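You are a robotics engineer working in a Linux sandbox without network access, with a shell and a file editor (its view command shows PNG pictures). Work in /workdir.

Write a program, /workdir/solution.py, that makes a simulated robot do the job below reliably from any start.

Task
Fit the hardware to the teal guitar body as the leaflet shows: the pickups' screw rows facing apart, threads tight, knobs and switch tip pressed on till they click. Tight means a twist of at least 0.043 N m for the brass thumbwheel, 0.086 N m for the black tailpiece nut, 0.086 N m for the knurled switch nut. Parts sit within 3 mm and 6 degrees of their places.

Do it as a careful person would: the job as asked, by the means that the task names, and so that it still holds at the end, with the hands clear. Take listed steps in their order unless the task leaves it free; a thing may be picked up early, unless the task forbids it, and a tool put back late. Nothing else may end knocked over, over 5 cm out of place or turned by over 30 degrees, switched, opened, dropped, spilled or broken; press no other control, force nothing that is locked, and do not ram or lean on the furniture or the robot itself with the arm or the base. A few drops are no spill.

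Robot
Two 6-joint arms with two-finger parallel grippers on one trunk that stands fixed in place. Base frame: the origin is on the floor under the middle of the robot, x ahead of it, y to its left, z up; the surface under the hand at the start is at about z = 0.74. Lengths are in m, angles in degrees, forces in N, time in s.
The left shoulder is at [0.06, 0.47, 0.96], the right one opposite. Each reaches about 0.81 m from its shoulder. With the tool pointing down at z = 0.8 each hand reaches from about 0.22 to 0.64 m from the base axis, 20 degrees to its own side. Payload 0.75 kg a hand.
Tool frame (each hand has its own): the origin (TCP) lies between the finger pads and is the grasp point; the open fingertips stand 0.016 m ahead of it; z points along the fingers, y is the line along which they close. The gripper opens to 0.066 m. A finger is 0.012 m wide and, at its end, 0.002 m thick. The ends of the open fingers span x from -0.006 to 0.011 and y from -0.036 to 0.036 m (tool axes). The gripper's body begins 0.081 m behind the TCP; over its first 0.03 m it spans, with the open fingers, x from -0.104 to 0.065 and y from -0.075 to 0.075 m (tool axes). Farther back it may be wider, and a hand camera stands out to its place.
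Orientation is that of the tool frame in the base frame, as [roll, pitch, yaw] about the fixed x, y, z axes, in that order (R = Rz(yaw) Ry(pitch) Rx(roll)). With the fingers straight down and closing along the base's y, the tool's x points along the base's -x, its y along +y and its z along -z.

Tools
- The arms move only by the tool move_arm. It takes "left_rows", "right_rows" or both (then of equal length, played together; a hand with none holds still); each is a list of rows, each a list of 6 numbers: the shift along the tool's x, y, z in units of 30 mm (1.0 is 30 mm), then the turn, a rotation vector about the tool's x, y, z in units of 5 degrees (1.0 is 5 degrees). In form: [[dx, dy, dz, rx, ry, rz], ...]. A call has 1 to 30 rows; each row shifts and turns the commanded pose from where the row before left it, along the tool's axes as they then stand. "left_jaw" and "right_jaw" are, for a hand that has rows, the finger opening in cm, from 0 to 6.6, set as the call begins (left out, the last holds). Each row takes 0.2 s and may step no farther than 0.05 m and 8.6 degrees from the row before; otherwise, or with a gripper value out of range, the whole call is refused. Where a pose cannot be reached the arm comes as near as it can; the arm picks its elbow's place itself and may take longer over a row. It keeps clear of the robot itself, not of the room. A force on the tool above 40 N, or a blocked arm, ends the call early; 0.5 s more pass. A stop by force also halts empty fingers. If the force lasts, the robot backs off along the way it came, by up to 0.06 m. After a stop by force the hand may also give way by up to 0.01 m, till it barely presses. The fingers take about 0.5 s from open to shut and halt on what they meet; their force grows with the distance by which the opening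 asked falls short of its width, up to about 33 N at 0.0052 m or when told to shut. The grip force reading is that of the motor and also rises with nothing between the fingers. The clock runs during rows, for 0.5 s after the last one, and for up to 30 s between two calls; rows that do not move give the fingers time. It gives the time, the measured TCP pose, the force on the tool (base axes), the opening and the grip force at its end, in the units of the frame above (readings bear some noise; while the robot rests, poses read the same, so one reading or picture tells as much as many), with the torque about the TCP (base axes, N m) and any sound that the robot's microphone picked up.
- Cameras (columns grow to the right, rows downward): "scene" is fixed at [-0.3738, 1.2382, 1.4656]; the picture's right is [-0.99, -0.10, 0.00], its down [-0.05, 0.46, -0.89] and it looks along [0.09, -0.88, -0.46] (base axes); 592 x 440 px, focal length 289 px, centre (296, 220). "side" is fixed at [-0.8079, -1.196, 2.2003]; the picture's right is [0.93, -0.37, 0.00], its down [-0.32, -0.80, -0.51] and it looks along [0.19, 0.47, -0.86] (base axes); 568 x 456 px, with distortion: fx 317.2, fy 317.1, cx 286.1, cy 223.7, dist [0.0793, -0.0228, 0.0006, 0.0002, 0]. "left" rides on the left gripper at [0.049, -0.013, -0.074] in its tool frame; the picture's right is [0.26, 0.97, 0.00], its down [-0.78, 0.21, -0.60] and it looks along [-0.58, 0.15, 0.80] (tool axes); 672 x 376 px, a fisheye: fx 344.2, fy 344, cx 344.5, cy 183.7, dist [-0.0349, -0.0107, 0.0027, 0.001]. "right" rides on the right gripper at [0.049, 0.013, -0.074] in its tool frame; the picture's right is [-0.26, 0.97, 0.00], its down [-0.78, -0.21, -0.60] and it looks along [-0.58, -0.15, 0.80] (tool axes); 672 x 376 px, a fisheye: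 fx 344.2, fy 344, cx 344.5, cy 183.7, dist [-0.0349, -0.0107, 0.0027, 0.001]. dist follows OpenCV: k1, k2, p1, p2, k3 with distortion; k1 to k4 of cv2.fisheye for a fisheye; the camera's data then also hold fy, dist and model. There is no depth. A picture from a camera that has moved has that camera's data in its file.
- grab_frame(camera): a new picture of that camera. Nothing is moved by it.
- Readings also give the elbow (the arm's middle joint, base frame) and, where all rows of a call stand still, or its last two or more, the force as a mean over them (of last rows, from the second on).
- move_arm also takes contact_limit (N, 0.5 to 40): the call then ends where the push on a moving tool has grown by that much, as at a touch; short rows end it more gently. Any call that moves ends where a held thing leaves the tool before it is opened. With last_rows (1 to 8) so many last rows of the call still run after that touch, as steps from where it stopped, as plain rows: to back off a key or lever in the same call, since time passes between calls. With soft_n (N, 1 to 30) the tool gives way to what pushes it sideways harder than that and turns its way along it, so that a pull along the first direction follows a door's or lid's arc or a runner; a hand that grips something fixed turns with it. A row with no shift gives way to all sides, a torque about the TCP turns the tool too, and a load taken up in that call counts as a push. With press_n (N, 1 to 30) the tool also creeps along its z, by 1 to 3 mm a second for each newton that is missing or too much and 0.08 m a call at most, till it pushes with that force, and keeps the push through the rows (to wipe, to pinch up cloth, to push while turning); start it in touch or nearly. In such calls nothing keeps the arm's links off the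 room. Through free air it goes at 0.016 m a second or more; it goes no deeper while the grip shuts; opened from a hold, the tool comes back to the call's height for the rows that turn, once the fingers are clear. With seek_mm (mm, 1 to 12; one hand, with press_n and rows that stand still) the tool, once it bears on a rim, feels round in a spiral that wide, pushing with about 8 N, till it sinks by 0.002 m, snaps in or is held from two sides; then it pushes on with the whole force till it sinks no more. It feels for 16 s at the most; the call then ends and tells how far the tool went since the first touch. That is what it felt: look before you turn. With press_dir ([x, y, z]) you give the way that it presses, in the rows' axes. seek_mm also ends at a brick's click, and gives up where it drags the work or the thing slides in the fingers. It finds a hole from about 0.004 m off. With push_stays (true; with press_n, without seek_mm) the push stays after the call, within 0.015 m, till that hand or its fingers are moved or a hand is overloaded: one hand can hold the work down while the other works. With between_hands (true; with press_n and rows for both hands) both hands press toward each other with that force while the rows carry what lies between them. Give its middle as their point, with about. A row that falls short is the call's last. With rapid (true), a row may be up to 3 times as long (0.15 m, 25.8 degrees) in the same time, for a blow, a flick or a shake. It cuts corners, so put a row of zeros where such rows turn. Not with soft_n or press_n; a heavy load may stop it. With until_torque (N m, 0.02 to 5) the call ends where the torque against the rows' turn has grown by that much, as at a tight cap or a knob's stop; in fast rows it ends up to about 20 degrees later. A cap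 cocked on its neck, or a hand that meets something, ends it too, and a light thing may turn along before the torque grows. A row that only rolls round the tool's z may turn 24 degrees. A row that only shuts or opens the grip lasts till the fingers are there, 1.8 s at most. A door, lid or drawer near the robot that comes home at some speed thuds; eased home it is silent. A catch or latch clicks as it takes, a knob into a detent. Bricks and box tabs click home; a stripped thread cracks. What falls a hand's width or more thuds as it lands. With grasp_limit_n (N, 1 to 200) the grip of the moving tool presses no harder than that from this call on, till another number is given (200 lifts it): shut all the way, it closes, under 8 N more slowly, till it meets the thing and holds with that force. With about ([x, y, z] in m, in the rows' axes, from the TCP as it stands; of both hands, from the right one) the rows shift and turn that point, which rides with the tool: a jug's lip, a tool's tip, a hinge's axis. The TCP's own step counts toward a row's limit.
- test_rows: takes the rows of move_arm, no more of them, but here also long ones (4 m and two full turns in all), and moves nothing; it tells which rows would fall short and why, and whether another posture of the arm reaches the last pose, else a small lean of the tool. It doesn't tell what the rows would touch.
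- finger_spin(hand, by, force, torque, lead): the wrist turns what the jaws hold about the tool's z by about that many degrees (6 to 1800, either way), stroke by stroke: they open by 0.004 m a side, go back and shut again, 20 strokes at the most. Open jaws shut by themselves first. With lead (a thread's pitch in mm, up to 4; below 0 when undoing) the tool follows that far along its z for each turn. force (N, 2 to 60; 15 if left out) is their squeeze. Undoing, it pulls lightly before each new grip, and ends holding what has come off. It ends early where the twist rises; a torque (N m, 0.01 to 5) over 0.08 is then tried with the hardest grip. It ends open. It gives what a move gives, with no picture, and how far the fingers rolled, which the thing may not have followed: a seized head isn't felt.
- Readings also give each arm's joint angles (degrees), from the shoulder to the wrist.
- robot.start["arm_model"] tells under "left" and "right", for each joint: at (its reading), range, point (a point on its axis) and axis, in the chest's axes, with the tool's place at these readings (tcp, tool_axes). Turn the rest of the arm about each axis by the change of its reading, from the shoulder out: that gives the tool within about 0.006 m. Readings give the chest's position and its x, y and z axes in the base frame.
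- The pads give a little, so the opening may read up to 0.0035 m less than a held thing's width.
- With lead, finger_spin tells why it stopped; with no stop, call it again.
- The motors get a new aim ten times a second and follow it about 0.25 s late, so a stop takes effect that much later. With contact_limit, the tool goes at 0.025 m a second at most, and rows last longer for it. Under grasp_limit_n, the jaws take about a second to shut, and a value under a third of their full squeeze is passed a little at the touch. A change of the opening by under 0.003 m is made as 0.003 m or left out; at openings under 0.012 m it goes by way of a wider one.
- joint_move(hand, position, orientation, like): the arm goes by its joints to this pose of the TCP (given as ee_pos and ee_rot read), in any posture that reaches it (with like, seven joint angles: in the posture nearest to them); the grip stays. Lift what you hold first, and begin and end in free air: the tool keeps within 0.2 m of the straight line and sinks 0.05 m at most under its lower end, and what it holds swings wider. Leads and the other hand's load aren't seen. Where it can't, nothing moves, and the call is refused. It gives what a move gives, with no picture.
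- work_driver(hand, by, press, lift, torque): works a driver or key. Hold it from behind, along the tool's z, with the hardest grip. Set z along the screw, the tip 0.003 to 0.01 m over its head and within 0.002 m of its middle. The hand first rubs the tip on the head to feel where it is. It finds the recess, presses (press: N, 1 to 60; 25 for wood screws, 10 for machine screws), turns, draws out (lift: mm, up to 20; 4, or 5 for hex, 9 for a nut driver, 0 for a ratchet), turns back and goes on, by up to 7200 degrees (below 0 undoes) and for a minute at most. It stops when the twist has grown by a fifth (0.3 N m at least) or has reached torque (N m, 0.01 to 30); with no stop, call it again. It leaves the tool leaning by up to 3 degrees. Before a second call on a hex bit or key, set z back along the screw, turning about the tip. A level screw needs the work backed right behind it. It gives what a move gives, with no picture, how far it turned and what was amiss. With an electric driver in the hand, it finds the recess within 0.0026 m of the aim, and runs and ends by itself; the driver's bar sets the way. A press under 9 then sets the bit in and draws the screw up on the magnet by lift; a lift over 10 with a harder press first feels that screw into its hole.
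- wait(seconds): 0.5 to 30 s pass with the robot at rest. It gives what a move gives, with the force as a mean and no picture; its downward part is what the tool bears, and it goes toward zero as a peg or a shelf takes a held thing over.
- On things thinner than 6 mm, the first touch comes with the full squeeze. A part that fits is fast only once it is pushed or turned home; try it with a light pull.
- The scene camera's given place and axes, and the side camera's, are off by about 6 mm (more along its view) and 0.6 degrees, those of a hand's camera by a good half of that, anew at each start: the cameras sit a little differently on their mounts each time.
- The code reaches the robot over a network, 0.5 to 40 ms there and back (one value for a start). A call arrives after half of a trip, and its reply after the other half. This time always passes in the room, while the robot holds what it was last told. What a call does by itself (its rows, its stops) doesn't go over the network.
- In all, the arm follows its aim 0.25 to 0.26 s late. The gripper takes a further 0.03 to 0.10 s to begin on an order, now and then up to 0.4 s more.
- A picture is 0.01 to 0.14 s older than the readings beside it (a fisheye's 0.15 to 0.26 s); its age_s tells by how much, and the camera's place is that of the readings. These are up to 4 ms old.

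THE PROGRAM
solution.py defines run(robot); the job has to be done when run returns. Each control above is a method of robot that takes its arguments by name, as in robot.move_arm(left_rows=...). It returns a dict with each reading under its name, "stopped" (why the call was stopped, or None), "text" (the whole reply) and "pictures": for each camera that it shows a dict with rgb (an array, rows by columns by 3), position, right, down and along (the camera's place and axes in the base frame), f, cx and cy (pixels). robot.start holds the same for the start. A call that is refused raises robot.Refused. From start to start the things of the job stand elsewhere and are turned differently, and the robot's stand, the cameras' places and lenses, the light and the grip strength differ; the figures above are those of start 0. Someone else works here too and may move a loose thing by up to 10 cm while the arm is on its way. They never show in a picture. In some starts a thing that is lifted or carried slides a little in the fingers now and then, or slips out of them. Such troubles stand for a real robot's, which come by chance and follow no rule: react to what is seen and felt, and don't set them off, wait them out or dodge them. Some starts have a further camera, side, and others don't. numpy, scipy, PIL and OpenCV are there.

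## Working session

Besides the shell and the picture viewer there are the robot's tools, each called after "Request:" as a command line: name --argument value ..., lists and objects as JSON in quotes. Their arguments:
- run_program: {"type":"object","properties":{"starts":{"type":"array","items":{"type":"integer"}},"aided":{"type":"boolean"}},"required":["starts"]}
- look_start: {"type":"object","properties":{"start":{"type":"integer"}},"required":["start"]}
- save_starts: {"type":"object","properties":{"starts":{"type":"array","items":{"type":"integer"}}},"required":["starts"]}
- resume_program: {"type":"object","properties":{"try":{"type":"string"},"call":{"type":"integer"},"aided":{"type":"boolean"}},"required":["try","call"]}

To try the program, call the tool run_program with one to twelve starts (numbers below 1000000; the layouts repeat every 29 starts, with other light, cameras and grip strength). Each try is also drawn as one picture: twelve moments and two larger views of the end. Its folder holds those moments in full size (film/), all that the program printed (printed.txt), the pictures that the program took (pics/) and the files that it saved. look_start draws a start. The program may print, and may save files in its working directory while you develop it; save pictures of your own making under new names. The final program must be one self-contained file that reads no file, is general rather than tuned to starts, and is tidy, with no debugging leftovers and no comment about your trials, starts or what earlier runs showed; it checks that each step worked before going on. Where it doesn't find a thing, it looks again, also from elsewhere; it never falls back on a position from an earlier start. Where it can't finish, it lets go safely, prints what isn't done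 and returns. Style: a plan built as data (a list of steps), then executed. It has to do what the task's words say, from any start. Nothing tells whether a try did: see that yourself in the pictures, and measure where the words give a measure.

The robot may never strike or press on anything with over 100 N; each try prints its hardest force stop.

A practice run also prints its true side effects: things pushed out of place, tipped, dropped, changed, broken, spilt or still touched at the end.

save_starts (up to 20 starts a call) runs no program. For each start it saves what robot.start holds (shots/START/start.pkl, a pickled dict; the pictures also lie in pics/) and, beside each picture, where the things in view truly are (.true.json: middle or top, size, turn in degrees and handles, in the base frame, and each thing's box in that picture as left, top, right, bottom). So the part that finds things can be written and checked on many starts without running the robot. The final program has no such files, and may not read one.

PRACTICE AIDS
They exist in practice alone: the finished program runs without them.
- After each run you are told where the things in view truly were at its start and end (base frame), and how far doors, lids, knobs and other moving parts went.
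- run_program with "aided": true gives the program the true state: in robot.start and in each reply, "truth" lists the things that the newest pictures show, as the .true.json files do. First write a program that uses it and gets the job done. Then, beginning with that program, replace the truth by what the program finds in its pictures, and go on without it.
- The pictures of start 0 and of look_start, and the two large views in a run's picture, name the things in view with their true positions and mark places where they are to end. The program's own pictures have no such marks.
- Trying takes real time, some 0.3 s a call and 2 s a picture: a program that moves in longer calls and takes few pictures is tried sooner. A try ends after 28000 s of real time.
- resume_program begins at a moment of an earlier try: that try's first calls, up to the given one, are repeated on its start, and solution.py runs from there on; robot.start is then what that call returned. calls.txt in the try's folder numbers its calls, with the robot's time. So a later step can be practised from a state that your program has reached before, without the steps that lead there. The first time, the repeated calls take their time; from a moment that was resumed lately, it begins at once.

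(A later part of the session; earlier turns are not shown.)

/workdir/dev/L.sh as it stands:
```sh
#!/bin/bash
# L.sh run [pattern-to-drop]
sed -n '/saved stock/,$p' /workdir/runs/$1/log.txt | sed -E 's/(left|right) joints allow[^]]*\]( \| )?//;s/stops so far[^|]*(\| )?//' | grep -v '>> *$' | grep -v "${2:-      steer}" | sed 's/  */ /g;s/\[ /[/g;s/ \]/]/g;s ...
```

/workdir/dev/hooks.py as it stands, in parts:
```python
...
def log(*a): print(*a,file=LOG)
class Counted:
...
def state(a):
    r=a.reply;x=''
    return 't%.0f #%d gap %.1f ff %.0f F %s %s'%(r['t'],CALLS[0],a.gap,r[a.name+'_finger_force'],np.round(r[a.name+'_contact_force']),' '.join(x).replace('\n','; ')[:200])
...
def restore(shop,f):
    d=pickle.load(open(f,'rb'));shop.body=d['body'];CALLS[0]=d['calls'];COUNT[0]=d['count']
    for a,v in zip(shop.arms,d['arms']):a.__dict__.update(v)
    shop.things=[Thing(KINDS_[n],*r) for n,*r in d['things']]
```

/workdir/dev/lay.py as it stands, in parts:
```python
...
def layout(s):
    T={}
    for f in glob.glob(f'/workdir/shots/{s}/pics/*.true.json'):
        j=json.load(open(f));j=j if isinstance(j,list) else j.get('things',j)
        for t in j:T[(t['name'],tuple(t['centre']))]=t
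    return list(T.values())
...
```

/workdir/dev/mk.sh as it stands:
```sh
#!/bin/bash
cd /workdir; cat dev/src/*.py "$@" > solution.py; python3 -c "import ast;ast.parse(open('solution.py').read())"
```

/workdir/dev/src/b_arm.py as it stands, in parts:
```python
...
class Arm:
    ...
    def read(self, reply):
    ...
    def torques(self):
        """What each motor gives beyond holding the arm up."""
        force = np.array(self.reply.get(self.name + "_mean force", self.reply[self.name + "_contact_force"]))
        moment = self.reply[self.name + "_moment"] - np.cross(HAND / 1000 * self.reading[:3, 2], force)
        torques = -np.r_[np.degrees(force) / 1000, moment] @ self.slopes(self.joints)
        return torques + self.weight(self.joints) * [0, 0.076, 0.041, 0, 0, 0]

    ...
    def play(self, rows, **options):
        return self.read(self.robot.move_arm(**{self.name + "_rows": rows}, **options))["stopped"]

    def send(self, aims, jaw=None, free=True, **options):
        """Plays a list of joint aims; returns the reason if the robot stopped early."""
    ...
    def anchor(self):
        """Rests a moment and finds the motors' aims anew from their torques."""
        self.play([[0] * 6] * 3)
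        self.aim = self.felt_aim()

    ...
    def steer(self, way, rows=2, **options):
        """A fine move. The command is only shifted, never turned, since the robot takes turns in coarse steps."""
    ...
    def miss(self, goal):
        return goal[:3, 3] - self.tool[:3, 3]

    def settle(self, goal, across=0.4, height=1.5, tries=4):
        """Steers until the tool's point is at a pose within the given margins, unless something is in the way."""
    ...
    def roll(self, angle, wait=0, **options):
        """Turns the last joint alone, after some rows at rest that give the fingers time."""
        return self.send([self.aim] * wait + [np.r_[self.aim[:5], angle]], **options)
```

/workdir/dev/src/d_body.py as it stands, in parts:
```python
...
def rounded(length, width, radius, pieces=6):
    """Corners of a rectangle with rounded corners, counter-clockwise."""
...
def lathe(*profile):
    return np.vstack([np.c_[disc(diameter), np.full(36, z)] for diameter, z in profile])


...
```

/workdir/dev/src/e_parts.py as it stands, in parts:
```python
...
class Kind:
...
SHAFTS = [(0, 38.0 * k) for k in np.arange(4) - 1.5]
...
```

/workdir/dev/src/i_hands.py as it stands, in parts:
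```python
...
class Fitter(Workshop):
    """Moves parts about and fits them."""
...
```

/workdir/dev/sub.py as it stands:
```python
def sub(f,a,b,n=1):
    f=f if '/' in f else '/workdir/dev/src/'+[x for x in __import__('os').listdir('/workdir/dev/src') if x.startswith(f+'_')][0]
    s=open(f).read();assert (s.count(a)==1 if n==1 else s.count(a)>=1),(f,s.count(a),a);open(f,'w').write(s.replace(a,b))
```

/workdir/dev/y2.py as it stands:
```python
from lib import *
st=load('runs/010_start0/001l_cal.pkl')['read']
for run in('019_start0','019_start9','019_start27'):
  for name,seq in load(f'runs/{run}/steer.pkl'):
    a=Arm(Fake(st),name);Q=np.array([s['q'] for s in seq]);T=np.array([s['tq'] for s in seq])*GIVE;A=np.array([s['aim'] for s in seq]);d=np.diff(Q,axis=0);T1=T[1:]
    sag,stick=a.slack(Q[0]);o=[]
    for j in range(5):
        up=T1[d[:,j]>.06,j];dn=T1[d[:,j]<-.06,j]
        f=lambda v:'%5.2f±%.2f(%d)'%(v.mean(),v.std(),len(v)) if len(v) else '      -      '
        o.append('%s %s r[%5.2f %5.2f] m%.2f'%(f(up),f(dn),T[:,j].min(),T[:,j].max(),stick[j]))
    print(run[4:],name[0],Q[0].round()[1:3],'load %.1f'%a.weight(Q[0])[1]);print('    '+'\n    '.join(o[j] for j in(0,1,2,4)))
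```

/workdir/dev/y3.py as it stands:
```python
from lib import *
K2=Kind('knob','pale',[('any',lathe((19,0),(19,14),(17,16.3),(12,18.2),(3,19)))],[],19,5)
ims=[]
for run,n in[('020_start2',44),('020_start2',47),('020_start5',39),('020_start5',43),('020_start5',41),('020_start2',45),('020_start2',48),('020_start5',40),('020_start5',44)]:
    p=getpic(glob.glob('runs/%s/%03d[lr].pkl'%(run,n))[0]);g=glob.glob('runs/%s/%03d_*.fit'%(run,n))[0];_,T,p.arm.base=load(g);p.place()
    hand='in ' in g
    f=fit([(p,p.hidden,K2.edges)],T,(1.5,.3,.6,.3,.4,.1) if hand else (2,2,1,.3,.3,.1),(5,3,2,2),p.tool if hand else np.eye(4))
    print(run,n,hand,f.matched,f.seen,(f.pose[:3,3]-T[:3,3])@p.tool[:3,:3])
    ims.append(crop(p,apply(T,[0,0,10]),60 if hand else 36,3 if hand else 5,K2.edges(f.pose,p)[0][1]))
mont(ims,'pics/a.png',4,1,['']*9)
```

View /workdir/start0/pics/000_scene.png

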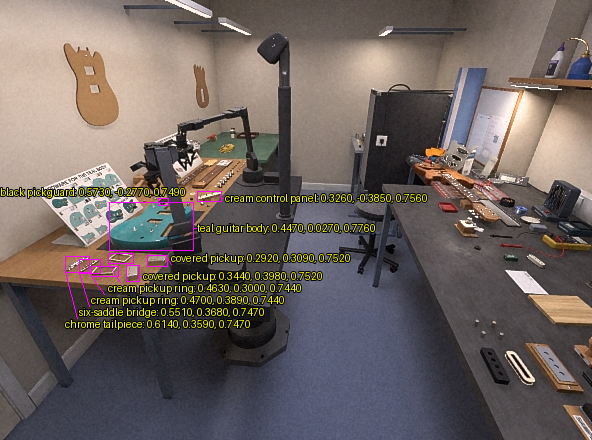

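```bash
cd /workdir; ls pics | head -50; dev/L.sh 020_start0 | head -120
```

```text
a.png
b.png
leaf0.png
leaf1.png
leaf2.png
leaf3.png
== saved stock call 73
STEP 4 thumbwheel
 leg right relay cost 4.1 lean 0 t102 #73 gap 66.0 ff 0 F [11. 3. -0.] 
 inspect p36 thumbwheel [1.9 0.2 -0.7 0. 0. -0.] 57/62
 at [-0.48 0.36 0.13 -0.05 0.03 0.3] t149 #78 gap 37.0 ff 0 F [-12. -3. 4.] 
 shut [-1.91 -0.16 0.49 0.16 -0.35 -0.11] t151 #79 gap 19.2 ff 33 F [-12. -4. 3.] 
 body [0.48 -0.26 -1.25 0.04 0.02 0.09] 124 129
 in hand p37 thumbwheel [-1.6 -0. -0.3 -0. -0.1 -0.] 54/61
 put [0.26 -0.49 1.37 0.19 0.2 -0.28] t159 #84 gap 19.2 ff 32 F [2. 2. 7.] 
 leg left last cost 1.1 lean 7 t143 #86 gap 66.0 ff 0 F [10. -2. -1.] 
 body [-0.56 0.69 -0.16 0.03 0.01 -0.13] 88 88
 inspect p38 thumbwheel [1.2 -1.6 -1.1 0. 0. 0.] 51/64
 at [-0.34 -0.12 0.32 -0.47 -0.26 0.03] t175 #94 gap 37.0 ff 0 F [6. -11. 0.] 
 shut [0.24 -0.23 0.15 -0.47 -0.16 0.03] t176 #95 gap 19.8 ff 33 F [2. -3. 0.] 
 body [-0.33 -0.29 0.29 -0.05 -0.1 0.06] 108 113
 in hand p39 thumbwheel [0.6 0.1 -0.5 -0. -0.1 0.] 58/66
 over [0.38 0.02 21.81 0.1 0.05 -0.05] t182 #99 gap 19.8 ff 33 F [4. -3. 6.] 
 in [0.56 0.24 16.11 0.1 0.06 -0.03] t183 #100 gap 19.8 ff 33 F [1. -1. 5.] 
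 down [0.08 0.17 5.77 0.4 0.08 0.03] t185 #102 gap 19.8 ff 34 F [0. -0. 4.] 
 strokes 150 -150 lean 0
 stroke 300 [-1.63 0.8 -2.23] 0.05 t203 #110 gap 18.8 ff 12 F [6. -7. 0.] 
 stroke 598 [-0.14 0.41 -1.54] -0.05 t215 #115 gap 20.0 ff 12 F [16. -15. 2.] 
 stroke 897 [0.56 0.13 -2.35] -0.07 t224 #117 gap 19.2 ff 10 F [8. -7. 0.] 
 stroke 1196 [-0.65 0.49 -1.22] -0.07 t234 #121 gap 20.2 ff 12 F [12. -12. -0.] 
 stroke 1496 [0.05 0.5 -0.93] 0.03 t246 #126 gap 18.8 ff 12 F [-5. 5. 0.] 
 stroke 1794 [-0.46 0.6 0.17] 0.02 t255 #128 gap 20.2 ff 12 F [-14. 12. 0.] 
 stroke 2093 [-0.56 0.7 -0.23] -0.02 t264 #130 gap 18.8 ff 12 F [-17. 16. 0.] 
 #134 >> stopped in row 13 (left hand): the torque grew by the amount asked
 stroke 2239 [-5.46 4.39 0.1] -0.04 t274 #135 gap 8.6 ff 13 F [-1. 0. 5.] 
TROUBLE the fingers lost the thumbwheel
 truth [([-61.0, 38.0, 6.0], [2, 10], -57.0, 0)]
== saved 4 call 143
STEP 5 thumbwheel
 leg right relay cost 3.2 lean 7 t283 #143 gap 39.2 ff 0 F [2. -1. -8.] 
 inspect p42 thumbwheel [0.1 0.2 0.1 0. 0. -0.] 57/62
 at [-0.33 0.05 0.38 -0.12 0.16 0.01] t293 #148 gap 37.0 ff 0 F [-14. -1. 4.] 
 shut [-1.71 0.36 0.38 0.18 -0.14 -0.01] t295 #149 gap 18.6 ff 33 F [-13. -1. 4.] 
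 body [2.87 2.68 0.76 0.09 0.04 -0.86] 107 110
 in hand p43 thumbwheel [-1.7 -0.1 -0.2 -0. 0. -0.] 50/59
 put [1. -0.17 -0.4 -0.07 -0.21 -0.33] t303 #153 gap 18.6 ff 33 F [4. 3. 9.] 
 leg left last cost 0.0 lean 0 t287 #155 gap 20.4 ff 0 F [12. -2. -1.] 
 body [-0.26 0.26 -0.36 0.02 0.02 -0.01] 188 192
 inspect p44 thumbwheel [1.1 -1.1 -1. -0. 0. -0.] 49/65
 at [-0.24 0.24 0.43 0.19 -0.54 -0.09] t317 #161 gap 38.0 ff 0 F [-6. 10. 2.] 
 shut [0.31 0.69 0.13 -0.01 -0.34 0.01] t319 #162 gap 19.8 ff 33 F [-6. 12. 2.] 
 body [-0.77 -0.84 -0.61 -0.11 0.01 0.05] 77 90
 in hand p45 thumbwheel [1. 0.2 -0.7 -0. -0. 0.] 49/68
 over [0.11 0.14 21.98 0.13 0.05 0.19] t325 #167 gap 19.8 ff 33 F [6. -8. 2.] 
 in [-0.28 1.04 16.03 1.03 0.19 0.26] t327 #169 gap 19.8 ff 33 F [6. -6. 5.] 
 down [-0.41 1.46 4.98 1.42 0.22 0.32] t329 #171 gap 19.8 ff 33 F [9. -9. 9.] 
 strokes 150 -150 lean 0
 stroke 300 [0.09 0.24 -1.93] -0.01 t348 #180 gap 18.8 ff 12 F [7. -8. 6.] 
 stroke 599 [-0.14 0.27 -0.67] -0.05 t360 #184 gap 19.8 ff 12 F [3. -5. 2.] 
 stroke 898 [1.56 -0.21 -0.97] -0.01 t369 #187 gap 18.8 ff 13 F [-0. 2. 2.] 
 stroke 1197 [0.83 -0.13 -1.95] 0.02 t379 #189 gap 18.8 ff 13 F [0. 2. 4.] 
 stroke 1496 [-0.38 0.53 -2.11] -0.03 t390 #193 gap 19.0 ff 13 F [7. -10. 0.] 
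 stroke 1795 [-0.01 0.14 -0.11] 0.06 t402 #196 gap 20.0 ff 12 F [-1. 3. 0.] 
 stroke 2095 [0.38 0.11 0.62] 0.02 t412 #199 gap 18.8 ff 12 F [-0. -0. 0.] 
 #203 >> stopped in row 14 (left hand): the held thing left the tool
 stroke 2275 [1.28 7.87 0.47] -0.07 t424 #204 gap 7.6 ff 12 F [-2. 3. 2.] 
TROUBLE the fingers lost the thumbwheel
 truth [([-61.0, -36.0, 6.0], [2, 10], -50.0, 0), ([-61.0, 38.0, 6.0], [2, 10], -57.0, 0)]
== saved 5 call 212
STEP 6 bridge
 leg left last cost 0.2 lean 0 t427 #212 gap 19.6 ff 0 F [-2. 3. -8.] 
 inspect p48 bridge [0.6 -0.8 1.7 0.1 0. -0.2] 72/72
 at [-0.01 -0.04 0.03 0.93 0.18 -0.26] t439 #217 gap 29.8 ff 0 F [-15. 2. 5.] 
 shut [-0.12 1.41 0.34 0.83 0.18 -0.25] t441 #218 gap 12.0 ff 33 F [-7. 0. 5.] 
 body [4.72 4.12 0.97 0.03 -0.13 -0.16] 104 108
 in hand p49 bridge [-0. -0.1 -0.3 -0. 0. 0.1] 43/57
 over [0.04 0.03 14.73 -0.01 0.29 0.31] t452 #224 gap 12.0 ff 33 F [-9. 8. 0.] 
 in [-0.31 -0.16 9.18 -0.32 0.49 0.32] t452 #225 gap 12.0 ff 33 F [-13. 13. 2.] 
 down [-0.23 0.41 0.27 0.31 0.02 0.28] t454 #226 gap 12.0 ff 32 F [13. -12. 12.] 
 body [-0.2 -0.39 -0.18 0.04 -0.05 -0.05] 158 162
 released p50 bridge [-0. -0.9 1.5 -0.8 0.7 0.1] 59/72
 truth [([-61.0, 1.0, 17.0], [10, 24], 89.0, 0)]
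== saved 6 call 231
```

```bash
cd /workdir; python3 -c "
from PIL import Image
for i in range(4):print(Image.open(f'pics/leaf{i}.png').size)"; dev/L.sh 020_start1 | sed -n '1,200p' | grep -v 'body \[' | cut -c1-130 | tail -75
```

```text
(1280, 1120)
(1280, 1120)
(1280, 1120)
(1280, 1120)
 stroke 1275 [-0.97 1.38 -0.47] -0.08 t422 #254 gap 17.1 ff 18 F [-6. 7. 3.] 
 stroke 1322 [-0.09 1.51 -0.53] -0.05 t429 #259 gap 17.1 ff 19 F [14. -9. -0.] 
 stroke 1369 [-0.5 1.26 -0.21] -0.04 t437 #264 gap 16.8 ff 18 F [3. -1. 3.] 
 stroke 1416 [-1.17 1.46 -1.77] 0.02 t443 #268 gap 16.2 ff 18 F [4. -2. 3.] 
 stroke 1464 [-0.36 1.43 -1.47] 0.01 t449 #272 gap 16.0 ff 18 F [-1. 1. 0.] 
 stroke 1511 [-1.58 1.07 0.03] -0.02 t455 #276 gap 16.8 ff 18 F [-10. 10. 2.] 
 stroke 1558 [-2.05 1.19 0.1] 0.03 t462 #280 gap 16.8 ff 19 F [9. -5. -1.] 
 stroke 1605 [-1.68 1.08 -0.59] -0.09 t469 #285 gap 16.8 ff 19 F [7. -2. 3.] 
 stroke 1652 [-0.71 1.04 -0.68] 0.03 t473 #287 gap 17.1 ff 19 F [3. 1. 0.] 
 stroke 1699 [-1.64 1.13 -0.49] -0.03 t481 #292 gap 16.8 ff 18 F [-6. 8. 0.] 
 stroke 1746 [-1.65 0.79 0.06] -0.05 t488 #297 gap 17.1 ff 18 F [-3. 6. 3.] 
 stroke 1793 [-1.73 0.72 0.44] -0.08 t493 #299 gap 16.8 ff 19 F [-3. 6. 3.] 
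 stroke 1840 [-1.11 0.55 0.56] -0.1 t498 #301 gap 16.8 ff 19 F [4. 0. 4.] 
 stroke 1887 [-0.02 0.51 -1.35] -0.11 t504 #305 gap 16.5 ff 19 F [14. -7. 6.] 
 stroke 1933 [-0.22 0.44 -1.06] -0.1 t510 #309 gap 16.8 ff 18 F [7. -2. 4.] 
 stroke 1981 [0.65 0.35 0.61] 0.0 t516 #312 gap 16.8 ff 18 F [-0. 2. 4.] 
 stroke 2028 [-1.55 0.9 0.4] 0.01 t523 #317 gap 16.5 ff 19 F [6. -4. 0.] 
 stroke 2075 [-0.74 0.43 -0.28] 0.03 t530 #321 gap 16.8 ff 19 F [-10. 10. 4.] 
 stroke 2123 [-0.34 0.97 0.75] 0.02 t536 #325 gap 16.8 ff 19 F [8. -5. 0.] 
 stroke 2170 [-0.79 0.62 -0.74] -0.0 t543 #330 gap 16.8 ff 19 F [2. 0. 5.] 
 stroke 2217 [-0.56 0.76 -1.06] 0.04 t548 #332 gap 16.8 ff 18 F [-3. 5. 2.] 
 stroke 2264 [-0.64 0.81 -1.28] 0.01 t552 #334 gap 16.8 ff 18 F [5. -0. 2.] 
 stroke 2310 [0.22 0.59 1.74] -0.2 t558 #337 gap 16.8 ff 18 F [-7. 7. 4.] 
 stroke 2358 [2.17 2.79 1.97] -0.07 t566 #342 gap 14.3 ff 15 F [8. -3. -0.] 
 stroke 2406 [4.37 1.62 -0.83] -0.06 t574 #346 gap 14.8 ff 20 F [1. 2. 1.] 
 #350 >> stopped in row 8 (left hand): the held thing left the tool
 #351 >> stopped in row 1 (left hand): the held thing left the tool
 stroke 2454 [7.63 2.32 4.2] 0.0 t583 #351 gap 0.0 ff 26 F [5. -4. 1.] 
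TROUBLE the fingers lost the tailpiece nut
 truth [([-110.0, 41.0, 16.0], [9, 22], 64.0, 0)]
== saved 8 call 359
STEP 9 tailpiece nut
 leg right relay cost 3.2 lean 0 t592 #359 gap 36.7 ff 0 F [1. 0. -8.] 
 inspect p45 tailpiece nut [1.6 0.2 -0.4 0. -0. -0.] 39/48
 at [0.14 -0.34 0.36 -0.08 0.04 0.16] t606 #366 gap 33.6 ff 0 F [-12. -8. 0.] 
 shut [-0.46 -0.74 -0.18 0.12 -0.05 0.06] t608 #367 gap 16.5 ff 33 F [-11. -6. -0.] 
 in hand p46 tailpiece nut [-1. -0.1 -0.1 -0. 0. 0.] 22/44
 put [-0.4 0.02 0.17 0.4 -0.23 -0.46] t614 #371 gap 16.5 ff 33 F [14. 18. -2.] 
 leg left last cost 0.2 lean 0 t598 #373 gap 12.0 ff 0 F [11. -3. -2.] 
 inspect p47 tailpiece nut [0.5 -0.9 -0.2 0. -0. 0.] 44/49
 at [-0.28 -0.5 -0.31 0.01 -0.66 -0.33] t631 #381 gap 33.0 ff 0 F [4. -9. 3.] 
 shut [0.33 -0.36 0.5 -0. -0.66 -0.35] t633 #382 gap 16.8 ff 32 F [7. -15. 6.] 
 in hand p48 tailpiece nut [0.9 -0. 0.4 -0. -0. 0.] 25/48
 over [0.15 -0.54 10.94 -0.67 -0.01 -0.29] t640 #388 gap 16.8 ff 33 F [-8. 9. -1.] 
 in [-0.08 -0.15 5.98 0.14 -0.05 -0.22] t641 #389 gap 16.8 ff 33 F [5. -6. 11.] 
 down [-0.01 -0.08 6.08 0.14 -0.05 -0.22] t643 #391 gap 16.8 ff 33 F [-5. 6. 6.] 
 strokes 87 -6 lean 0
 stroke 91 [-1.46 -1.11 0.53] -0.15 t658 #399 gap 16.0 ff 19 F [-0. -1. 9.] 
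 stroke 184 [-2.98 1.11 -1.27] -0.0 t666 #404 gap 16.0 ff 19 F [0. -0. 3.] 
 stroke 276 [-2.47 1.06 -0.25] -0.03 t673 #407 gap 16.0 ff 20 F [-10. 7. 4.] 
 stroke 368 [-2.03 0.94 -0.16] -0.05 t678 #409 gap 16.0 ff 19 F [-6. 4. 4.] 
 stroke 460 [-1.62 1.08 -0.18] -0.05 t683 #411 gap 16.0 ff 19 F [-6. 3. 5.] 
 stroke 552 [-1.18 1.16 -0.65] -0.03 t689 #413 gap 16.0 ff 20 F [-2. 1. 3.] 
 stroke 644 [-1.25 1.53 -0.67] -0.07 t694 #415 gap 16.0 ff 18 F [-6. 5. 4.] 
 stroke 736 [-0.48 1.03 0.84] -0.03 t701 #419 gap 16.5 ff 18 F [-6. 5. -0.] 
 stroke 828 [0.04 0.38 0.81] -0.02 t709 #424 gap 16.8 ff 19 F [3. -2. 4.] 
 stroke 921 [-0.65 2.04 -1.19] -0.07 t717 #428 gap 16.0 ff 18 F [2. -2. 4.] 
 stroke 1012 [-0.07 1.58 0.69] -0.07 t723 #431 gap 16.8 ff 17 F [-7. 7. 4.] 
 stroke 1104 [-0.3 1.85 0.39] -0.04 t728 #433 gap 16.5 ff 18 F [-6. 4. 5.] 
 stroke 1196 [0.43 1.67 -0.01] 0.07 t734 #435 gap 16.8 ff 18 F [-6. 6. 3.] 
 stroke 1288 [-0.13 2.03 0.38] 0.07 t740 #438 gap 16.5 ff 19 F [-5. 6. 0.] 
 stroke 1380 [0.04 1.69 -0.42] -0.08 t746 #441 gap 16.8 ff 18 F [1. 0. -0.] 
 stroke 1472 [-0.03 1.79 -0.71] -0.08 t752 #443 gap 16.8 ff 18 F [2. -2. 2.] 
 stroke 1564 [-0.35 2.16 -0.71] -0.05 t757 #445 gap 16.8 ff 19 F [-0. 0. 0.] 
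 stroke 1656 [0.34 1.83 0.05] 0.07 t763 #448 gap 16.5 ff 18 F [-8. 8. 5.] 
 stroke 1749 [0.59 1.82 -0.09] -0.03 t768 #450 gap 16.5 ff 18 F [-6. 5. 6.] 
 stroke 1840 [-0.91 3.08 -0.7] -0.1 t775 #453 gap 16.5 ff 19 F [8. -4. -0.] 
 stroke 1932 [-0.36 2.61 -0.95] -0.09 t782 #457 gap 16.8 ff 19 F [1. 2. -0.] 
 stroke 2025 [0.01 2.54 -0.31] -0.07 t788 #460 gap 16.8 ff 18 F [-10. 8. 1.] 
 stroke 2117 [0.04 2.68 0.65] -0.02 t795 #464 gap 16.5 ff 18 F [-8. 10. 1.] 
 stroke 2209 [0.03 2.56 -0.81] -0.09 t802 #467 gap 16.5 ff 18 F [4. -3. -0.] 
 stroke 2301 [-2.37 7.65 -0.2] 0.04 t809 #470 gap 3.6 ff 16 F [-11. 15. 12.] 
TROUBLE the fingers lost the tailpiece nut
 truth [([-110.0, -40.0, 16.0], [9, 22], 134.0, 0)]
== saved 9 call 478
```

View /workdir/pics/leaf0.png

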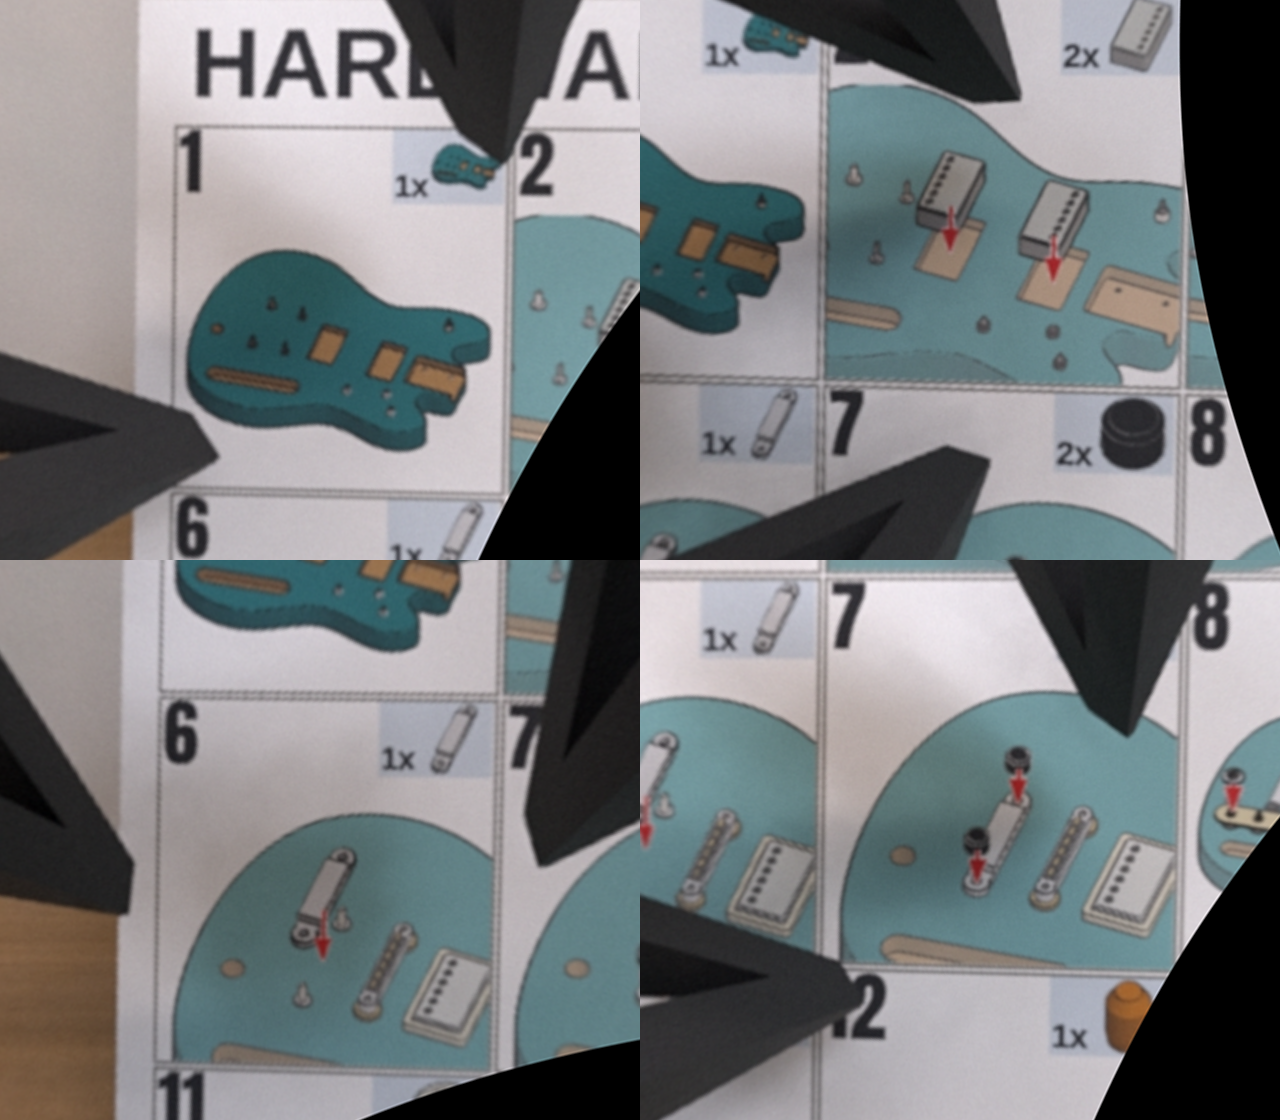

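```bash
cd /workdir; sed -n '126,136p' runs/020_start0/calls.txt | cut -c1-170; sed -n '455,470p' runs/020_start1/calls.txt | cut -c1-170
cat > dev/x5.py <<'E'
def run(robot):
    s=Fitter(Counted(robot));n=int(os.getcwd().split('start')[-1])
    restore(s,'/workdir/runs/020_start%d/state_stock.pk'%n);a=s.arms[0];a.anchor();log('== saved stock')
    w,start,end={0:(20.6,150,-150),1:(17.8,87,-6)}[n]
    def q6():
        v=[]
        for _ in range(3):a.play([[0]*6]);v.append(a.torques()[5].round(2))
        return np.array(v)
    a.roll(start,wait=2,jaw=w+8);centre=a.tool;firm=0
    for k in range(10):
        a.settle(centre,across=1.2,height=1.2,tries=3)
        q0=a.joints[5];n_=int(abs(end-q0)/8)+1
        aims=[a.aim]*5+[np.r_[a.aim[:5],x] for x in np.linspace(q0,end,n_+1)[1:]]
        st=a.send(aims,jaw=0,grasp_limit_n=200,until_torque=0.06 if firm<2 else 0.1,free=False)
        log('stroke',round(abs(a.joints[5]-q0)),st,-a.miss(centre),a.torques()[5].round(2),q6(),state(a))
        a.roll(start,wait=2,jaw=w+8);firm+=bool(st)
        if firm>3:break
E
dev/mk.sh dev/hooks.py dev/x5.py
```

```text
126 245.9 s move_arm
127 249.7 s move_arm
128 255.1 s move_arm
129 259.0 s move_arm
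130 263.7 s move_arm
131 267.5 s move_arm
132 268.4 s move_arm
133 269.4 s move_arm
134 273.3 s move_arm
135 274.5 s move_arm
136 275.7 s move_arm
455 777.7 s move_arm
456 778.7 s move_arm
457 781.6 s move_arm
458 784.1 s move_arm
459 785.0 s move_arm
460 788.0 s move_arm
461 790.1 s move_arm
462 791.1 s move_arm
463 792.1 s move_arm
464 795.4 s move_arm
465 797.6 s move_arm
466 798.6 s move_arm
467 802.3 s move_arm
468 804.6 s move_arm
469 805.5 s move_arm
470 809.1 s move_arm
```

Request:
resume_program --try "020_start0" --call 131

```text
start 0: the program ran to its end; ended at 308 s after 30 calls; force stops 0; side effects: none; picture: runs/021_start0/film.png
truly, at the start (base frame, m): teal guitar body middle [0.447, 0.027, 0.776], turned -90.0 degrees; covered pickup middle [0.292, 0.309, 0.752], turned 105.0 degrees; cream pickup ring middle [0.463, 0.3, 0.744], turned -97.0 degrees; covered pickup middle [0.344, 0.398, 0.752], turned 30.0 degrees; cream pickup ring middle [0.47, 0.389, 0.744], turned -80.0 degrees; six-saddle bridge middle [0.551, 0.368, 0.747], turned -11.0 degrees; chrome tailpiece middle [0.614, 0.359, 0.747], turned 169.0 degrees; cream control panel middle [0.326, -0.385, 0.756], turned 45.0 degrees; output jack middle [0.644, -0.309, 0.753], turned -110.0 degrees; round switch plate middle [0.46, -0.433, 0.741], turned -93.0 degrees; black pickguard middle [0.573, -0.277, 0.749], turned -90.0 degrees; black tailpiece nut middle [0.424, -0.337, 0.747], turned -110.0 degrees; brass thumbwheel middle [0.509, -0.347, 0.744], turned -87.0 degrees; black tailpiece nut middle [0.687, -0.363, 0.747], turned 33.0 degrees; chrome dome knob middle [0.41, -0.264, 0.75], turned 108.0 degrees; chrome dome knob middle [0.624, -0.443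, 0.75], turned -29.0 degrees
truly, at the end (base frame, m): teal guitar body middle [0.446, 0.028, 0.776], turned -90.0 degrees; covered pickup middle [0.292, 0.309, 0.752], turned 105.0 degrees; cream pickup ring middle [0.463, 0.3, 0.744], turned -97.0 degrees; covered pickup middle [0.344, 0.398, 0.752], turned 30.0 degrees; cream pickup ring middle [0.47, 0.389, 0.744], turned -80.0 degrees; six-saddle bridge middle [0.551, 0.368, 0.747], turned -11.0 degrees; chrome tailpiece middle [0.614, 0.359, 0.747], turned 169.0 degrees; cream control panel middle [0.326, -0.385, 0.756], turned 45.0 degrees; round switch plate middle [0.46, -0.433, 0.741], turned -93.0 degrees; black pickguard middle [0.573, -0.277, 0.749], turned -90.0 degrees; brass thumbwheel middle [0.569, -0.448, 0.744], turned -114.0 degrees; black tailpiece nut middle [0.424, -0.337, 0.747], turned -110.0 degrees; brass thumbwheel middle [0.484, 0.089, 0.793], turned -60.0 degrees; chrome dome knob middle [0.41, -0.264, 0.75], turned 108.0 degrees; chrome dome knob middle [0.624, -0.443, 0.75], turned -29.0 degrees; chrome dome knob middle [0.33, -0.274, 0.75], turned 9.0 degrees
```

Request:
resume_program --try "020_start1" --call 466

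```text
start 1: the program ran to its end; ended at 842 s after 32 calls; force stops 0; side effects: none; picture: runs/022_start1/film.png
truly, at the start (base frame, m): teal guitar body middle [0.447, 0.077, 0.776], turned -90.0 degrees; covered pickup middle [0.328, 0.371, 0.752], turned -146.0 degrees; cream pickup ring middle [0.427, 0.423, 0.744], turned -71.0 degrees; covered pickup middle [0.311, 0.46, 0.752], turned -67.0 degrees; cream pickup ring middle [0.71, 0.438, 0.744], turned -98.0 degrees; six-saddle bridge middle [0.689, 0.377, 0.747], turned 83.0 degrees; chrome tailpiece middle [0.557, 0.379, 0.747], turned -172.0 degrees; cream control panel middle [0.288, -0.253, 0.756], turned 80.0 degrees; output jack middle [0.551, -0.41, 0.753], turned 26.0 degrees; round switch plate middle [0.447, -0.276, 0.741], turned -104.0 degrees; black pickguard middle [0.573, -0.226, 0.749], turned -90.0 degrees; brass thumbwheel middle [0.499, -0.226, 0.744], turned -1.0 degrees; black tailpiece nut middle [0.462, -0.17, 0.747], turned 110.0 degrees; brass thumbwheel middle [0.358, -0.378, 0.744], turned 130.0 degrees; black tailpiece nut middle [0.352, -0.229, 0.747], turned 99.0 degrees; chrome dome knob middle [0.373, -0.299, 0.75], turned 68.0 degrees
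truly, at the end (base frame, m): teal guitar body middle [0.445, 0.079, 0.776], turned -89.0 degrees; covered pickup middle [0.328, 0.371, 0.752], turned -146.0 degrees; cream pickup ring middle [0.427, 0.423, 0.744], turned -71.0 degrees; covered pickup middle [0.311, 0.46, 0.752], turned -67.0 degrees; cream pickup ring middle [0.71, 0.438, 0.744], turned -98.0 degrees; six-saddle bridge middle [0.689, 0.377, 0.747], turned 83.0 degrees; chrome tailpiece middle [0.444, 0.19, 0.796], turned -90.0 degrees; cream control panel middle [0.288, -0.253, 0.756], turned 80.0 degrees; output jack middle [0.551, -0.41, 0.753], turned 26.0 degrees; round switch plate middle [0.447, -0.276, 0.741], turned -104.0 degrees; black pickguard middle [0.573, -0.226, 0.749], turned -90.0 degrees; brass thumbwheel middle [0.358, -0.378, 0.744], turned 130.0 degrees; black tailpiece nut middle [0.486, 0.19, 0.803], turned 63.0 degrees; chrome dome knob middle [0.373, -0.299, 0.75], turned 68.0 degrees; chrome dome knob middle [0.688, -0.279, 0.75], turned 37.0 degrees; chrome dome knob middle [0.251, 0.019, 0.75], turned 164.0 degrees
```

```bash
cd /workdir; dev/L.sh 021_start0; dev/L.sh 022_start1
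```

```text
== saved stock
 #76 >> stopped in row 21 (left hand): the torque grew by the amount asked
stroke 114 stopped in row 21 (left hand): the torque grew by the amount asked
 #85 >> stopped in row 8 (left hand): the torque grew by the amount asked
stroke 9 stopped in row 8 (left hand): the torque grew by the amount asked
 #91 >> stopped in row 9 (left hand): the torque grew by the amount asked
stroke 10 stopped in row 9 (left hand): the torque grew by the amount asked
 #98 >> stopped in row 9 (left hand): the torque grew by the amount asked
stroke 12 stopped in row 9 (left hand): the torque grew by the amount asked
== saved stock
stroke 93 None [0.38 1.79 -0.12] -0.11 [-0.03 -0.03 -0.05] t809 #79 gap 16.5 ff 33 F [3. -2. 1.] 
 #81 >> stopped in row 8 (left hand): the torque grew by the amount asked
stroke 15 stopped in row 8 (left hand): the torque grew by the amount asked
 #87 >> stopped in row 9 (left hand): the torque grew by the amount asked
stroke 19 stopped in row 9 (left hand): the torque grew by the amount asked
 #93 >> stopped in row 10 (left hand): the torque grew by the amount asked
stroke 25 stopped in row 10 (left hand): the torque grew by the amount asked
 #100 >> stopped in row 8 (left hand): the torque grew by the amount asked
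stroke 2 stopped in row 8 (left hand): the torque grew by the amount asked
```

```bash
cd /workdir; grep -h -A1 '^stroke' runs/021_start0/log.txt runs/022_start1/log.txt | grep -v '^--' | sed 's/stopped in row.*asked//;s/; the commanded.*reached//' | cut -c1-220
```

```text
stroke 114 ; the commanded pose is now the measured one [-1.52  0.   -0.5 ] 0.03 [ 0.01 -0.01 -0.02] t281 #80 gap 19.6 ff 33 F [-8.  8.  0.] 
      steer [1.   0.21 2.09]
stroke 9 ; the commanded pose is now the measured one [-0.59 -0.78 -0.4 ] 0.1 [0.08 0.04 0.05] t291 #89 gap 18.4 ff 33 F [ 4. -4.  1.] 
        #91 >> ; the commanded pose is now the measured one
stroke 10 ; the commanded pose is now the measured one [-0.47 -1.39  0.09] 0.05 [0.05 0.05 0.02] t298 #95 gap 18.4 ff 33 F [-4.  2. -1.] 
      steer [ 0.39 -0.19  0.69]
stroke 12 ; the commanded pose is now the measured one [-0.27 -1.51  1.12] 0.03 [ 0.03 -0.   -0.01] t306 #102 gap 18.4 ff 32 F [-0. -1.  1.] 
stroke 93 None [ 0.38  1.79 -0.12] -0.11 [-0.03 -0.03 -0.05] t809 #79 gap 16.5 ff 33 F [ 3. -2.  1.] 
        #81 >> ; the commanded pose is now the measured one
stroke 15 ; the commanded pose is now the measured one [-0.25  0.38  0.06] 0.02 [-0.04  0.    0.  ] t817 #85 gap 16.5 ff 33 F [ 2. -0.  0.] 
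        #87 >> ; the commanded pose is now the measured one
stroke 19 ; the commanded pose is now the measured one [-0.99  0.25  0.13] 0.0 [0.01 0.06 0.02] t825 #91 gap 16.5 ff 33 F [ 3. -3.  1.] 
        #93 >> ; the commanded pose is now the measured one
stroke 25 ; the commanded pose is now the measured one [-1.35  1.01 -0.08] 0.07 [0.03 0.02 0.04] t833 #97 gap 16.5 ff 33 F [ 2. -3.  0.] 
      steer [ 0.57  0.28 -0.09]
stroke 2 ; the commanded pose is now the measured one [-0.94 -1.19 -0.44] -0.0 [-0.03 -0.05 -0.03] t841 #104 gap 16.2 ff 33 F [-0. -1.  2.] 
```

```bash
cd /workdir; cp -r dev/src dev/src_020; cat > /tmp/e.py <<'E'
from sub import sub
# ---- arm
sub('b','''        self.clicks += "click" in reply.get("text", "")''','''        self.clicks += any(sound in reply.get("text", "") for sound in ("snap", "click"))''')
sub('b','''        return self.read(self.robot.move_arm(**{self.name + "_rows": rows}, **options))["stopped"]
''','''        try:
            return self.read(self.robot.move_arm(**{self.name + "_rows": rows}, **options))["stopped"]
        except self.robot.Refused as refusal:
            return f"refused: {refusal}"
''')
sub('b','''        """Steers until the tool's point is at a pose within the given margins, unless something is in the way."""
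        for _ in range(tries):
            way = self.miss(goal)
            if np.hypot(*way[:2]) < across and abs(way[2]) < height:
                break
            self.steer(way, rows=max(2, int(np.linalg.norm(way) / 3)))
            log('      steer', -self.miss(goal).round(2))  # dev
            if self.miss(goal)[2] < min(-3, 0.5 * way[2]):
                break
''','''        """Steers until the tool's point is at a pose within the given margins, unless something is in the way below."""
        for _ in range(tries):
            way = self.miss(goal)
            if np.hypot(*way[:2]) < across and abs(way[2]) < height:
                break
            stopped = self.steer(way, rows=max(2, int(np.linalg.norm(way) / 3)))
            log('      steer', -self.miss(goal).round(2))  # dev
            if stopped or way[2] < -3 and self.miss(goal)[2] < min(-3, 0.6 * way[2]):
                break
''')
sub('b','''    def roll(self, angle, wait=0, **options):
        """Turns the last joint alone, after some rows at rest that give the fingers time."""
        return self.send([self.aim] * wait + [np.r_[self.aim[:5], angle]], **options)
''','''    def roll(self, angle, wait, pace=22, **options):
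        """Turns the last joint alone by pace a row, after some rows at rest that give the fingers time."""
        angles = np.linspace(self.aim[5], angle, int(abs(angle - self.aim[5]) / pace) + 2)[1:]
        return self.send([self.aim] * wait + [np.r_[self.aim[:5], each] for each in angles], **options)
''')
sub('b','''    def slopes(self, q):''','''    @property
    def push(self):
        return self.reply[self.name + "_contact_force"][2]

    def slopes(self, q):''')
# ---- parts
sub('e','''    hollow: np.ndarray = None   # outline of a wide opening through it
''','''    face: np.ndarray = None     # corners of what shows its colour from above, if not its first feature
    hollow: np.ndarray = None   # outline of a wide opening through it
''')
sub('e','''(0, -10, 10), rounded(38.8, 70.8, 2))''','''(0, -10, 10), hollow=rounded(38.8, 70.8, 2))''')
sub('e','''    def edges(self, where, picture):''','''    def __post_init__(self):
        self.face = self.features[0][1][:, :3] if self.face is None else self.face

    def edges(self, where, picture):''')
sub('e','''KNOB = Kind("knob", "pale", [("pale", lathe((16.6, 14.5), (13, 17.6), (3, 19)))], [lathe((19, 0), (19, 15), (10, 19))], 19, 5)''',
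'''KNOB = Kind("knob", "pale", [("any", KNOB_SHAPE)], [KNOB_SHAPE], 19, 5, face=lathe((16.6, 14.5), (13, 17.6)))''')
sub('e','''TIP_SHAPE =''','''KNOB_SHAPE = lathe((19, 0), (19, 14), (17, 16.3), (12, 18.2), (3, 19))
TIP_SHAPE =''')
sub('e','''lathe((15, 0), (15, 25.5))], 14.2, 17.5)''','''lathe((15, 0), (15, 25.5))], 30, 11)''')
sub('e','''for at in SHAFTS], 34, 14, 180''','''for at in SHAFTS], 34, 13, 180''')
sub('e','''    held: np.ndarray = None     # its pose in the frame of the tool that holds it
''','''    held: np.ndarray = None     # its pose in the frame of the tool that holds it
    source: np.ndarray = None   # where it was last picked up, in the body's frame
''')
sub('f','''    outline = kind.features[0][1][:, :2]
''','''    outline = kind.face[:, :2]
''')
sub('f','''    shape = kind.features[0][1]
''','')
sub('f','''(shape[:, 2].min() + shape[:, 2].max()) / 2''','''(kind.face[:, 2].min() + kind.face[:, 2].max()) / 2''')
E
PYTHONPATH=dev python3 /tmp/e.py; cat dev/lay.py; ls shots | head -40 | tr '\n' ' '; cat dev/u6.py | head -40; ls runs/017_start0 | head -60 | tr '\n' ' '
```

```text
import json,glob,numpy as np,pickle
def layout(s):
    T={}
    for f in glob.glob(f'/workdir/shots/{s}/pics/*.true.json'):
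        j=json.load(open(f));j=j if isinstance(j,list) else j.get('things',j)
        for t in j:T[(t['name'],tuple(t['centre']))]=t
    return list(T.values())
if __name__=='__main__':
    for s in range(29):
        L=layout(s);b=[t for t in L if 'body' in t['name']][0];o=[]
        for t in L:
            x,y,z=t['centre'];d=np.hypot(x-.06,abs(y)-.47)
            if t is not b and (d>.6 or t['tilt'] not in(0,90)):o.append(f"{t['name'].split()[-1]}({x:.2f},{y:.2f} d{d:.2f} y{t['yaw']:.0f}{' T%d'%t['tilt'] if t['tilt'] else ''})")
        print(s,len(L),b['centre'][:2],b['yaw'],' '.join(o))
0 1 10 11 12 13 14 15 16 17 18 19 2 20 21 22 23 24 25 26 27 28 29 3 30 31 4 5 6 7 8 9 from u4 import *
Q=np.array([(g['q']+g['qj'])/2 for g in SEG]);AI=np.array([g['aim'] for g in SEG]);TA=np.array([g['tau'] for g in SEG]);LOAD=np.array([g['sag'] for g in SEG])/[1,.16,.085,.4,.2,1];P=np.array([g['p'] for g in SEG])
J=np.array([[np.array([(g['a'].forward(q+e*.01)[:3,3]-g['a'].forward(q)[:3,3])/.01 for e in np.eye(6)]) for q in g['q']] for g in SEG])
RZ=np.array([turn(z=-g['a'].side*g['q'][0,0])[:3,:3] for g in SEG])
def soft(x,l,w):
    f=lambda u:w*np.logaddexp(0,u/w);return f(x-l)-f(-x-l)
def sim(p):
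    comp,l0,beta=p[:18].reshape(3,6);l1,b2,b3,w,cr=p[18:];lim=l0+abs(LOAD)*[0,l1,0,0,0,0];m=(TA+LOAD[:,None]*[0,b2,b3,0,0,0])*comp;lag=np.clip(m[:,0],-lim,lim);out=[]
    for i in range(1,Q.shape[1]):
        x=lag+AI[:,i]-AI[:,i-1];out.append(soft(x,lim,abs(w)+1e-3)+cr*np.clip(x,-lim,lim));lag=np.clip(x-Q[:,i]+Q[:,i-1],-lim,lim);lag=lag+beta*(m[:,i]-lag)
    PR=np.stack(out,1);return np.einsum('sij,snj->sni',RZ,np.einsum('snj,snjk->snk',PR,J[:,:-1])-np.diff(P,axis=1)),PR-np.diff(Q,axis=1)
p0=np.r_[.5,.5,.35,.7,.7,.7, .18,.35,.5,.17,.2,.2, .1,.2,.6,.2,.5,.1, .1,.07,.05,.05,.02]
f=lambda p:(lambda E,e:np.r_[(E*[1,1,.5]).ravel(),e.ravel()*1.5,(p-p0)*2])(*sim(p))
r=least_squares(f,p0,loss='soft_l1',f_scale=.4);print(r.x[:18].reshape(3,6),r.x[18:].round(3).tolist());E,e=sim(r.x)
print(E.reshape(-1,3).std(0),np.median(abs(E.reshape(-1,3)),0),e.reshape(-1,6).std(0));print(E.reshape(6,4,-1,3).std((0,2)))
p=r.x.copy();p[12:18]=0;E,e=sim(p);print('no torque',E.reshape(-1,3).std(0),np.median(abs(E.reshape(-1,3)),0))
001l.pkl 002l.pkl 003l.pkl 004l.pkl 005l.pkl 006l.pkl 007l.pkl 008l.pkl 009l.pkl 010r.pkl 011r.pkl 012r.pkl 013r.pkl 014r.pkl 015r.pkl 016r.pkl 017r.pkl 018r.pkl 019r.pkl 020r.pkl 021r.pkl 022r.pkl 023r.pkl 024r.pkl 025r.pkl 026r.pkl 027r.pkl 028r.pkl 029l.pkl 030l.pkl 031l.pkl 032l.pkl 033l.pkl 034l.pkl cal.pkl calls.txt film film.png log.txt pics printed.txt solution.py stock.pkl truth.pkl 
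```

```bash
cd /workdir; cat > /tmp/a.py <<'E'
from lay import layout
import collections
c=collections.Counter()
for s in range(29):
    for t in layout(s):c[t['name'],round(t['tilt']/5)*5]+=1
print(sorted(c.items()))
E
PYTHONPATH=dev python3 /tmp/a.py; grep -n "def \|^for\|^if" dev/y1.py dev/y2.py dev/y3.py dev/w8.py | head -20; sed -n 1,30p dev/w8.py | cut -c1-220; dev/L.sh 020_start3 | grep -v 'body \[' | head -42 | cut -c1-140
```

```text
[(('black pickguard', 0), 27), (('black pickguard', 15), 2), (('black tailpiece nut', 0), 58), (('brass thumbwheel', 0), 54), (('chrome dome knob', 0), 34), (('chrome tailpiece', 0), 29), (('covered pickup', 0), 58), (('cream control panel', 0), 29), (('cream pickup ring', 0), 58), (('output jack', 0), 29), (('round switch plate', 0), 26), (('round switch plate', 15), 1), (('round switch plate', 20), 1), (('round switch plate', 25), 1), (('six-saddle bridge', 0), 28), (('teal guitar body', 0), 29)]
dev/y1.py:8:for dx in(-10,-5,0,5):
dev/y1.py:15:for f in glob.glob('runs/020_start*/0[12]*r.pkl')+glob.glob('runs/020_start*/04*r.pkl'):
dev/y1.py:21:for _,f,X in best[:14]:
dev/y2.py:3:for run in('019_start0','019_start9','019_start27'):
dev/y3.py:4:for run,n in[('020_start2',44),('020_start2',47),('020_start5',39),('020_start5',43),('020_start5',41),('020_start2',45),('020_start2',48),('020_start5',40),('020_start5',44)]:
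dev/w8.py:5:for s in(0,9,27):
from lib import *
import cv2
st=load('runs/010_start0/001l_cal.pkl')['read'];A={h:Arm(Fake(st),h) for h in('left','right')}
rows=[]
for s in(0,9,27):
  for name,seq in load(f'runs/019_start{s}/steer.pkl'):
    a=A[name];P=a.forward(seq[0]['aim']);aim=[seq[0]['aim']]
    for r in seq[1:]:P=shift(*r['cmd'])@P;aim.append(a.backward(P)[0])
    aim=np.array(aim);q=np.array([r['q'] for r in seq]);tq=np.array([r['tq'] for r in seq])
    e=np.array([r['reading'][:3,3]-p['reading'][:3,3]-r['way'] for p,r in zip(seq,seq[1:])]);print(s,name,q[0].round(),'rms',np.sqrt((e**2).mean(0)),a.slack(q[0])[1])
    im=np.full((200,1000,3),255,np.uint8)
    for j in range(5):
        d=(aim-q)[:,j];d=d-d.mean();dq=np.r_[0,np.diff(q[:,j])]
        cv2.line(im,(j*200,100),(j*200+200,100),(200,200,200));cv2.line(im,(j*200+100,0),(j*200+100,200),(200,200,200));cv2.line(im,(j*200,0),(j*200,200),(0,0,0))
        for sg in(-1,1):x=int(j*200+100+sg*80*a.slack(q[0])[1][j]);cv2.line(im,(x,0),(x,200),(0,200,0))
        for x,y in zip(d[1:],dq[1:]):cv2.circle(im,(int(j*200+100+x*80),int(100-y*100)),2,(0,0,255),-1)
    rows.append(im[30:170])
cv2.imwrite('pics/a.png',np.hstack([np.vstack(rows[:5]+rows[10:13]),np.vstack(rows[5:10]+rows[12:])])[:, :])
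== saved stock call 73
STEP 17 switch plate
 leg right last cost 0.7 lean 7 t98 #73 gap 65.9 ff 0 F [10. 3. -2.] 
 inspect p36 switch plate [0.5 0.8 -0.2 -0. 0.1 0.] 103/103
 at [-0.8 0.57 -0.83 -0.05 0.11 -0.21] t149 #82 gap 49.9 ff 0 F [13. 3. 3.] 
 shut [-0.16 2.37 -0.79 -0.26 -0.18 -0.21] t150 #83 gap 30.4 ff 33 F [10. 4. 5.] 
 in hand p37 switch plate [0.8 -0. 0.1 -0. 5.5 0.] 4/82
 over [0.98 2. 17.89 0.76 -0.09 0.05] t157 #87 gap 30.4 ff 33 F [-4. -3. 9.] 
 in [1.13 3.47 15.34 1.36 -0.09 -0.05] t158 #88 gap 30.4 ff 32 F [6. 4. 13.] 
 #90 >> the right tool went since the first touch: [-0.0039, -0.0016, -0.0071] | stopped in row 2 (right hand): the held thing left the tool
 seek [-0.03 -0.64 8.1 0.36 -0.1 -0.05] t162 #91 gap 6.1 ff 33 F [-8. -5. -2.] 
 down [0.14 -0.4 7.9 0.36 -0.1 -0.05] t162 #92 gap 6.1 ff 33 F [-22. -16. 11.] 
 #94 >> stopped in row 7 (right hand): the arm was blocked
TROUBLE the right arm was stopped on its way: stopped in row 7 (right hand): the arm was blocked
 truth []
== saved 17 call 99
STEP 18 switch nut
TROUBLE no arm can bring the switch nut to its place
 truth []
== saved 18 call 103
STEP 19 switch tip
TROUBLE no arm can bring the switch tip to its place
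 truth []
== saved 19 call 107
```

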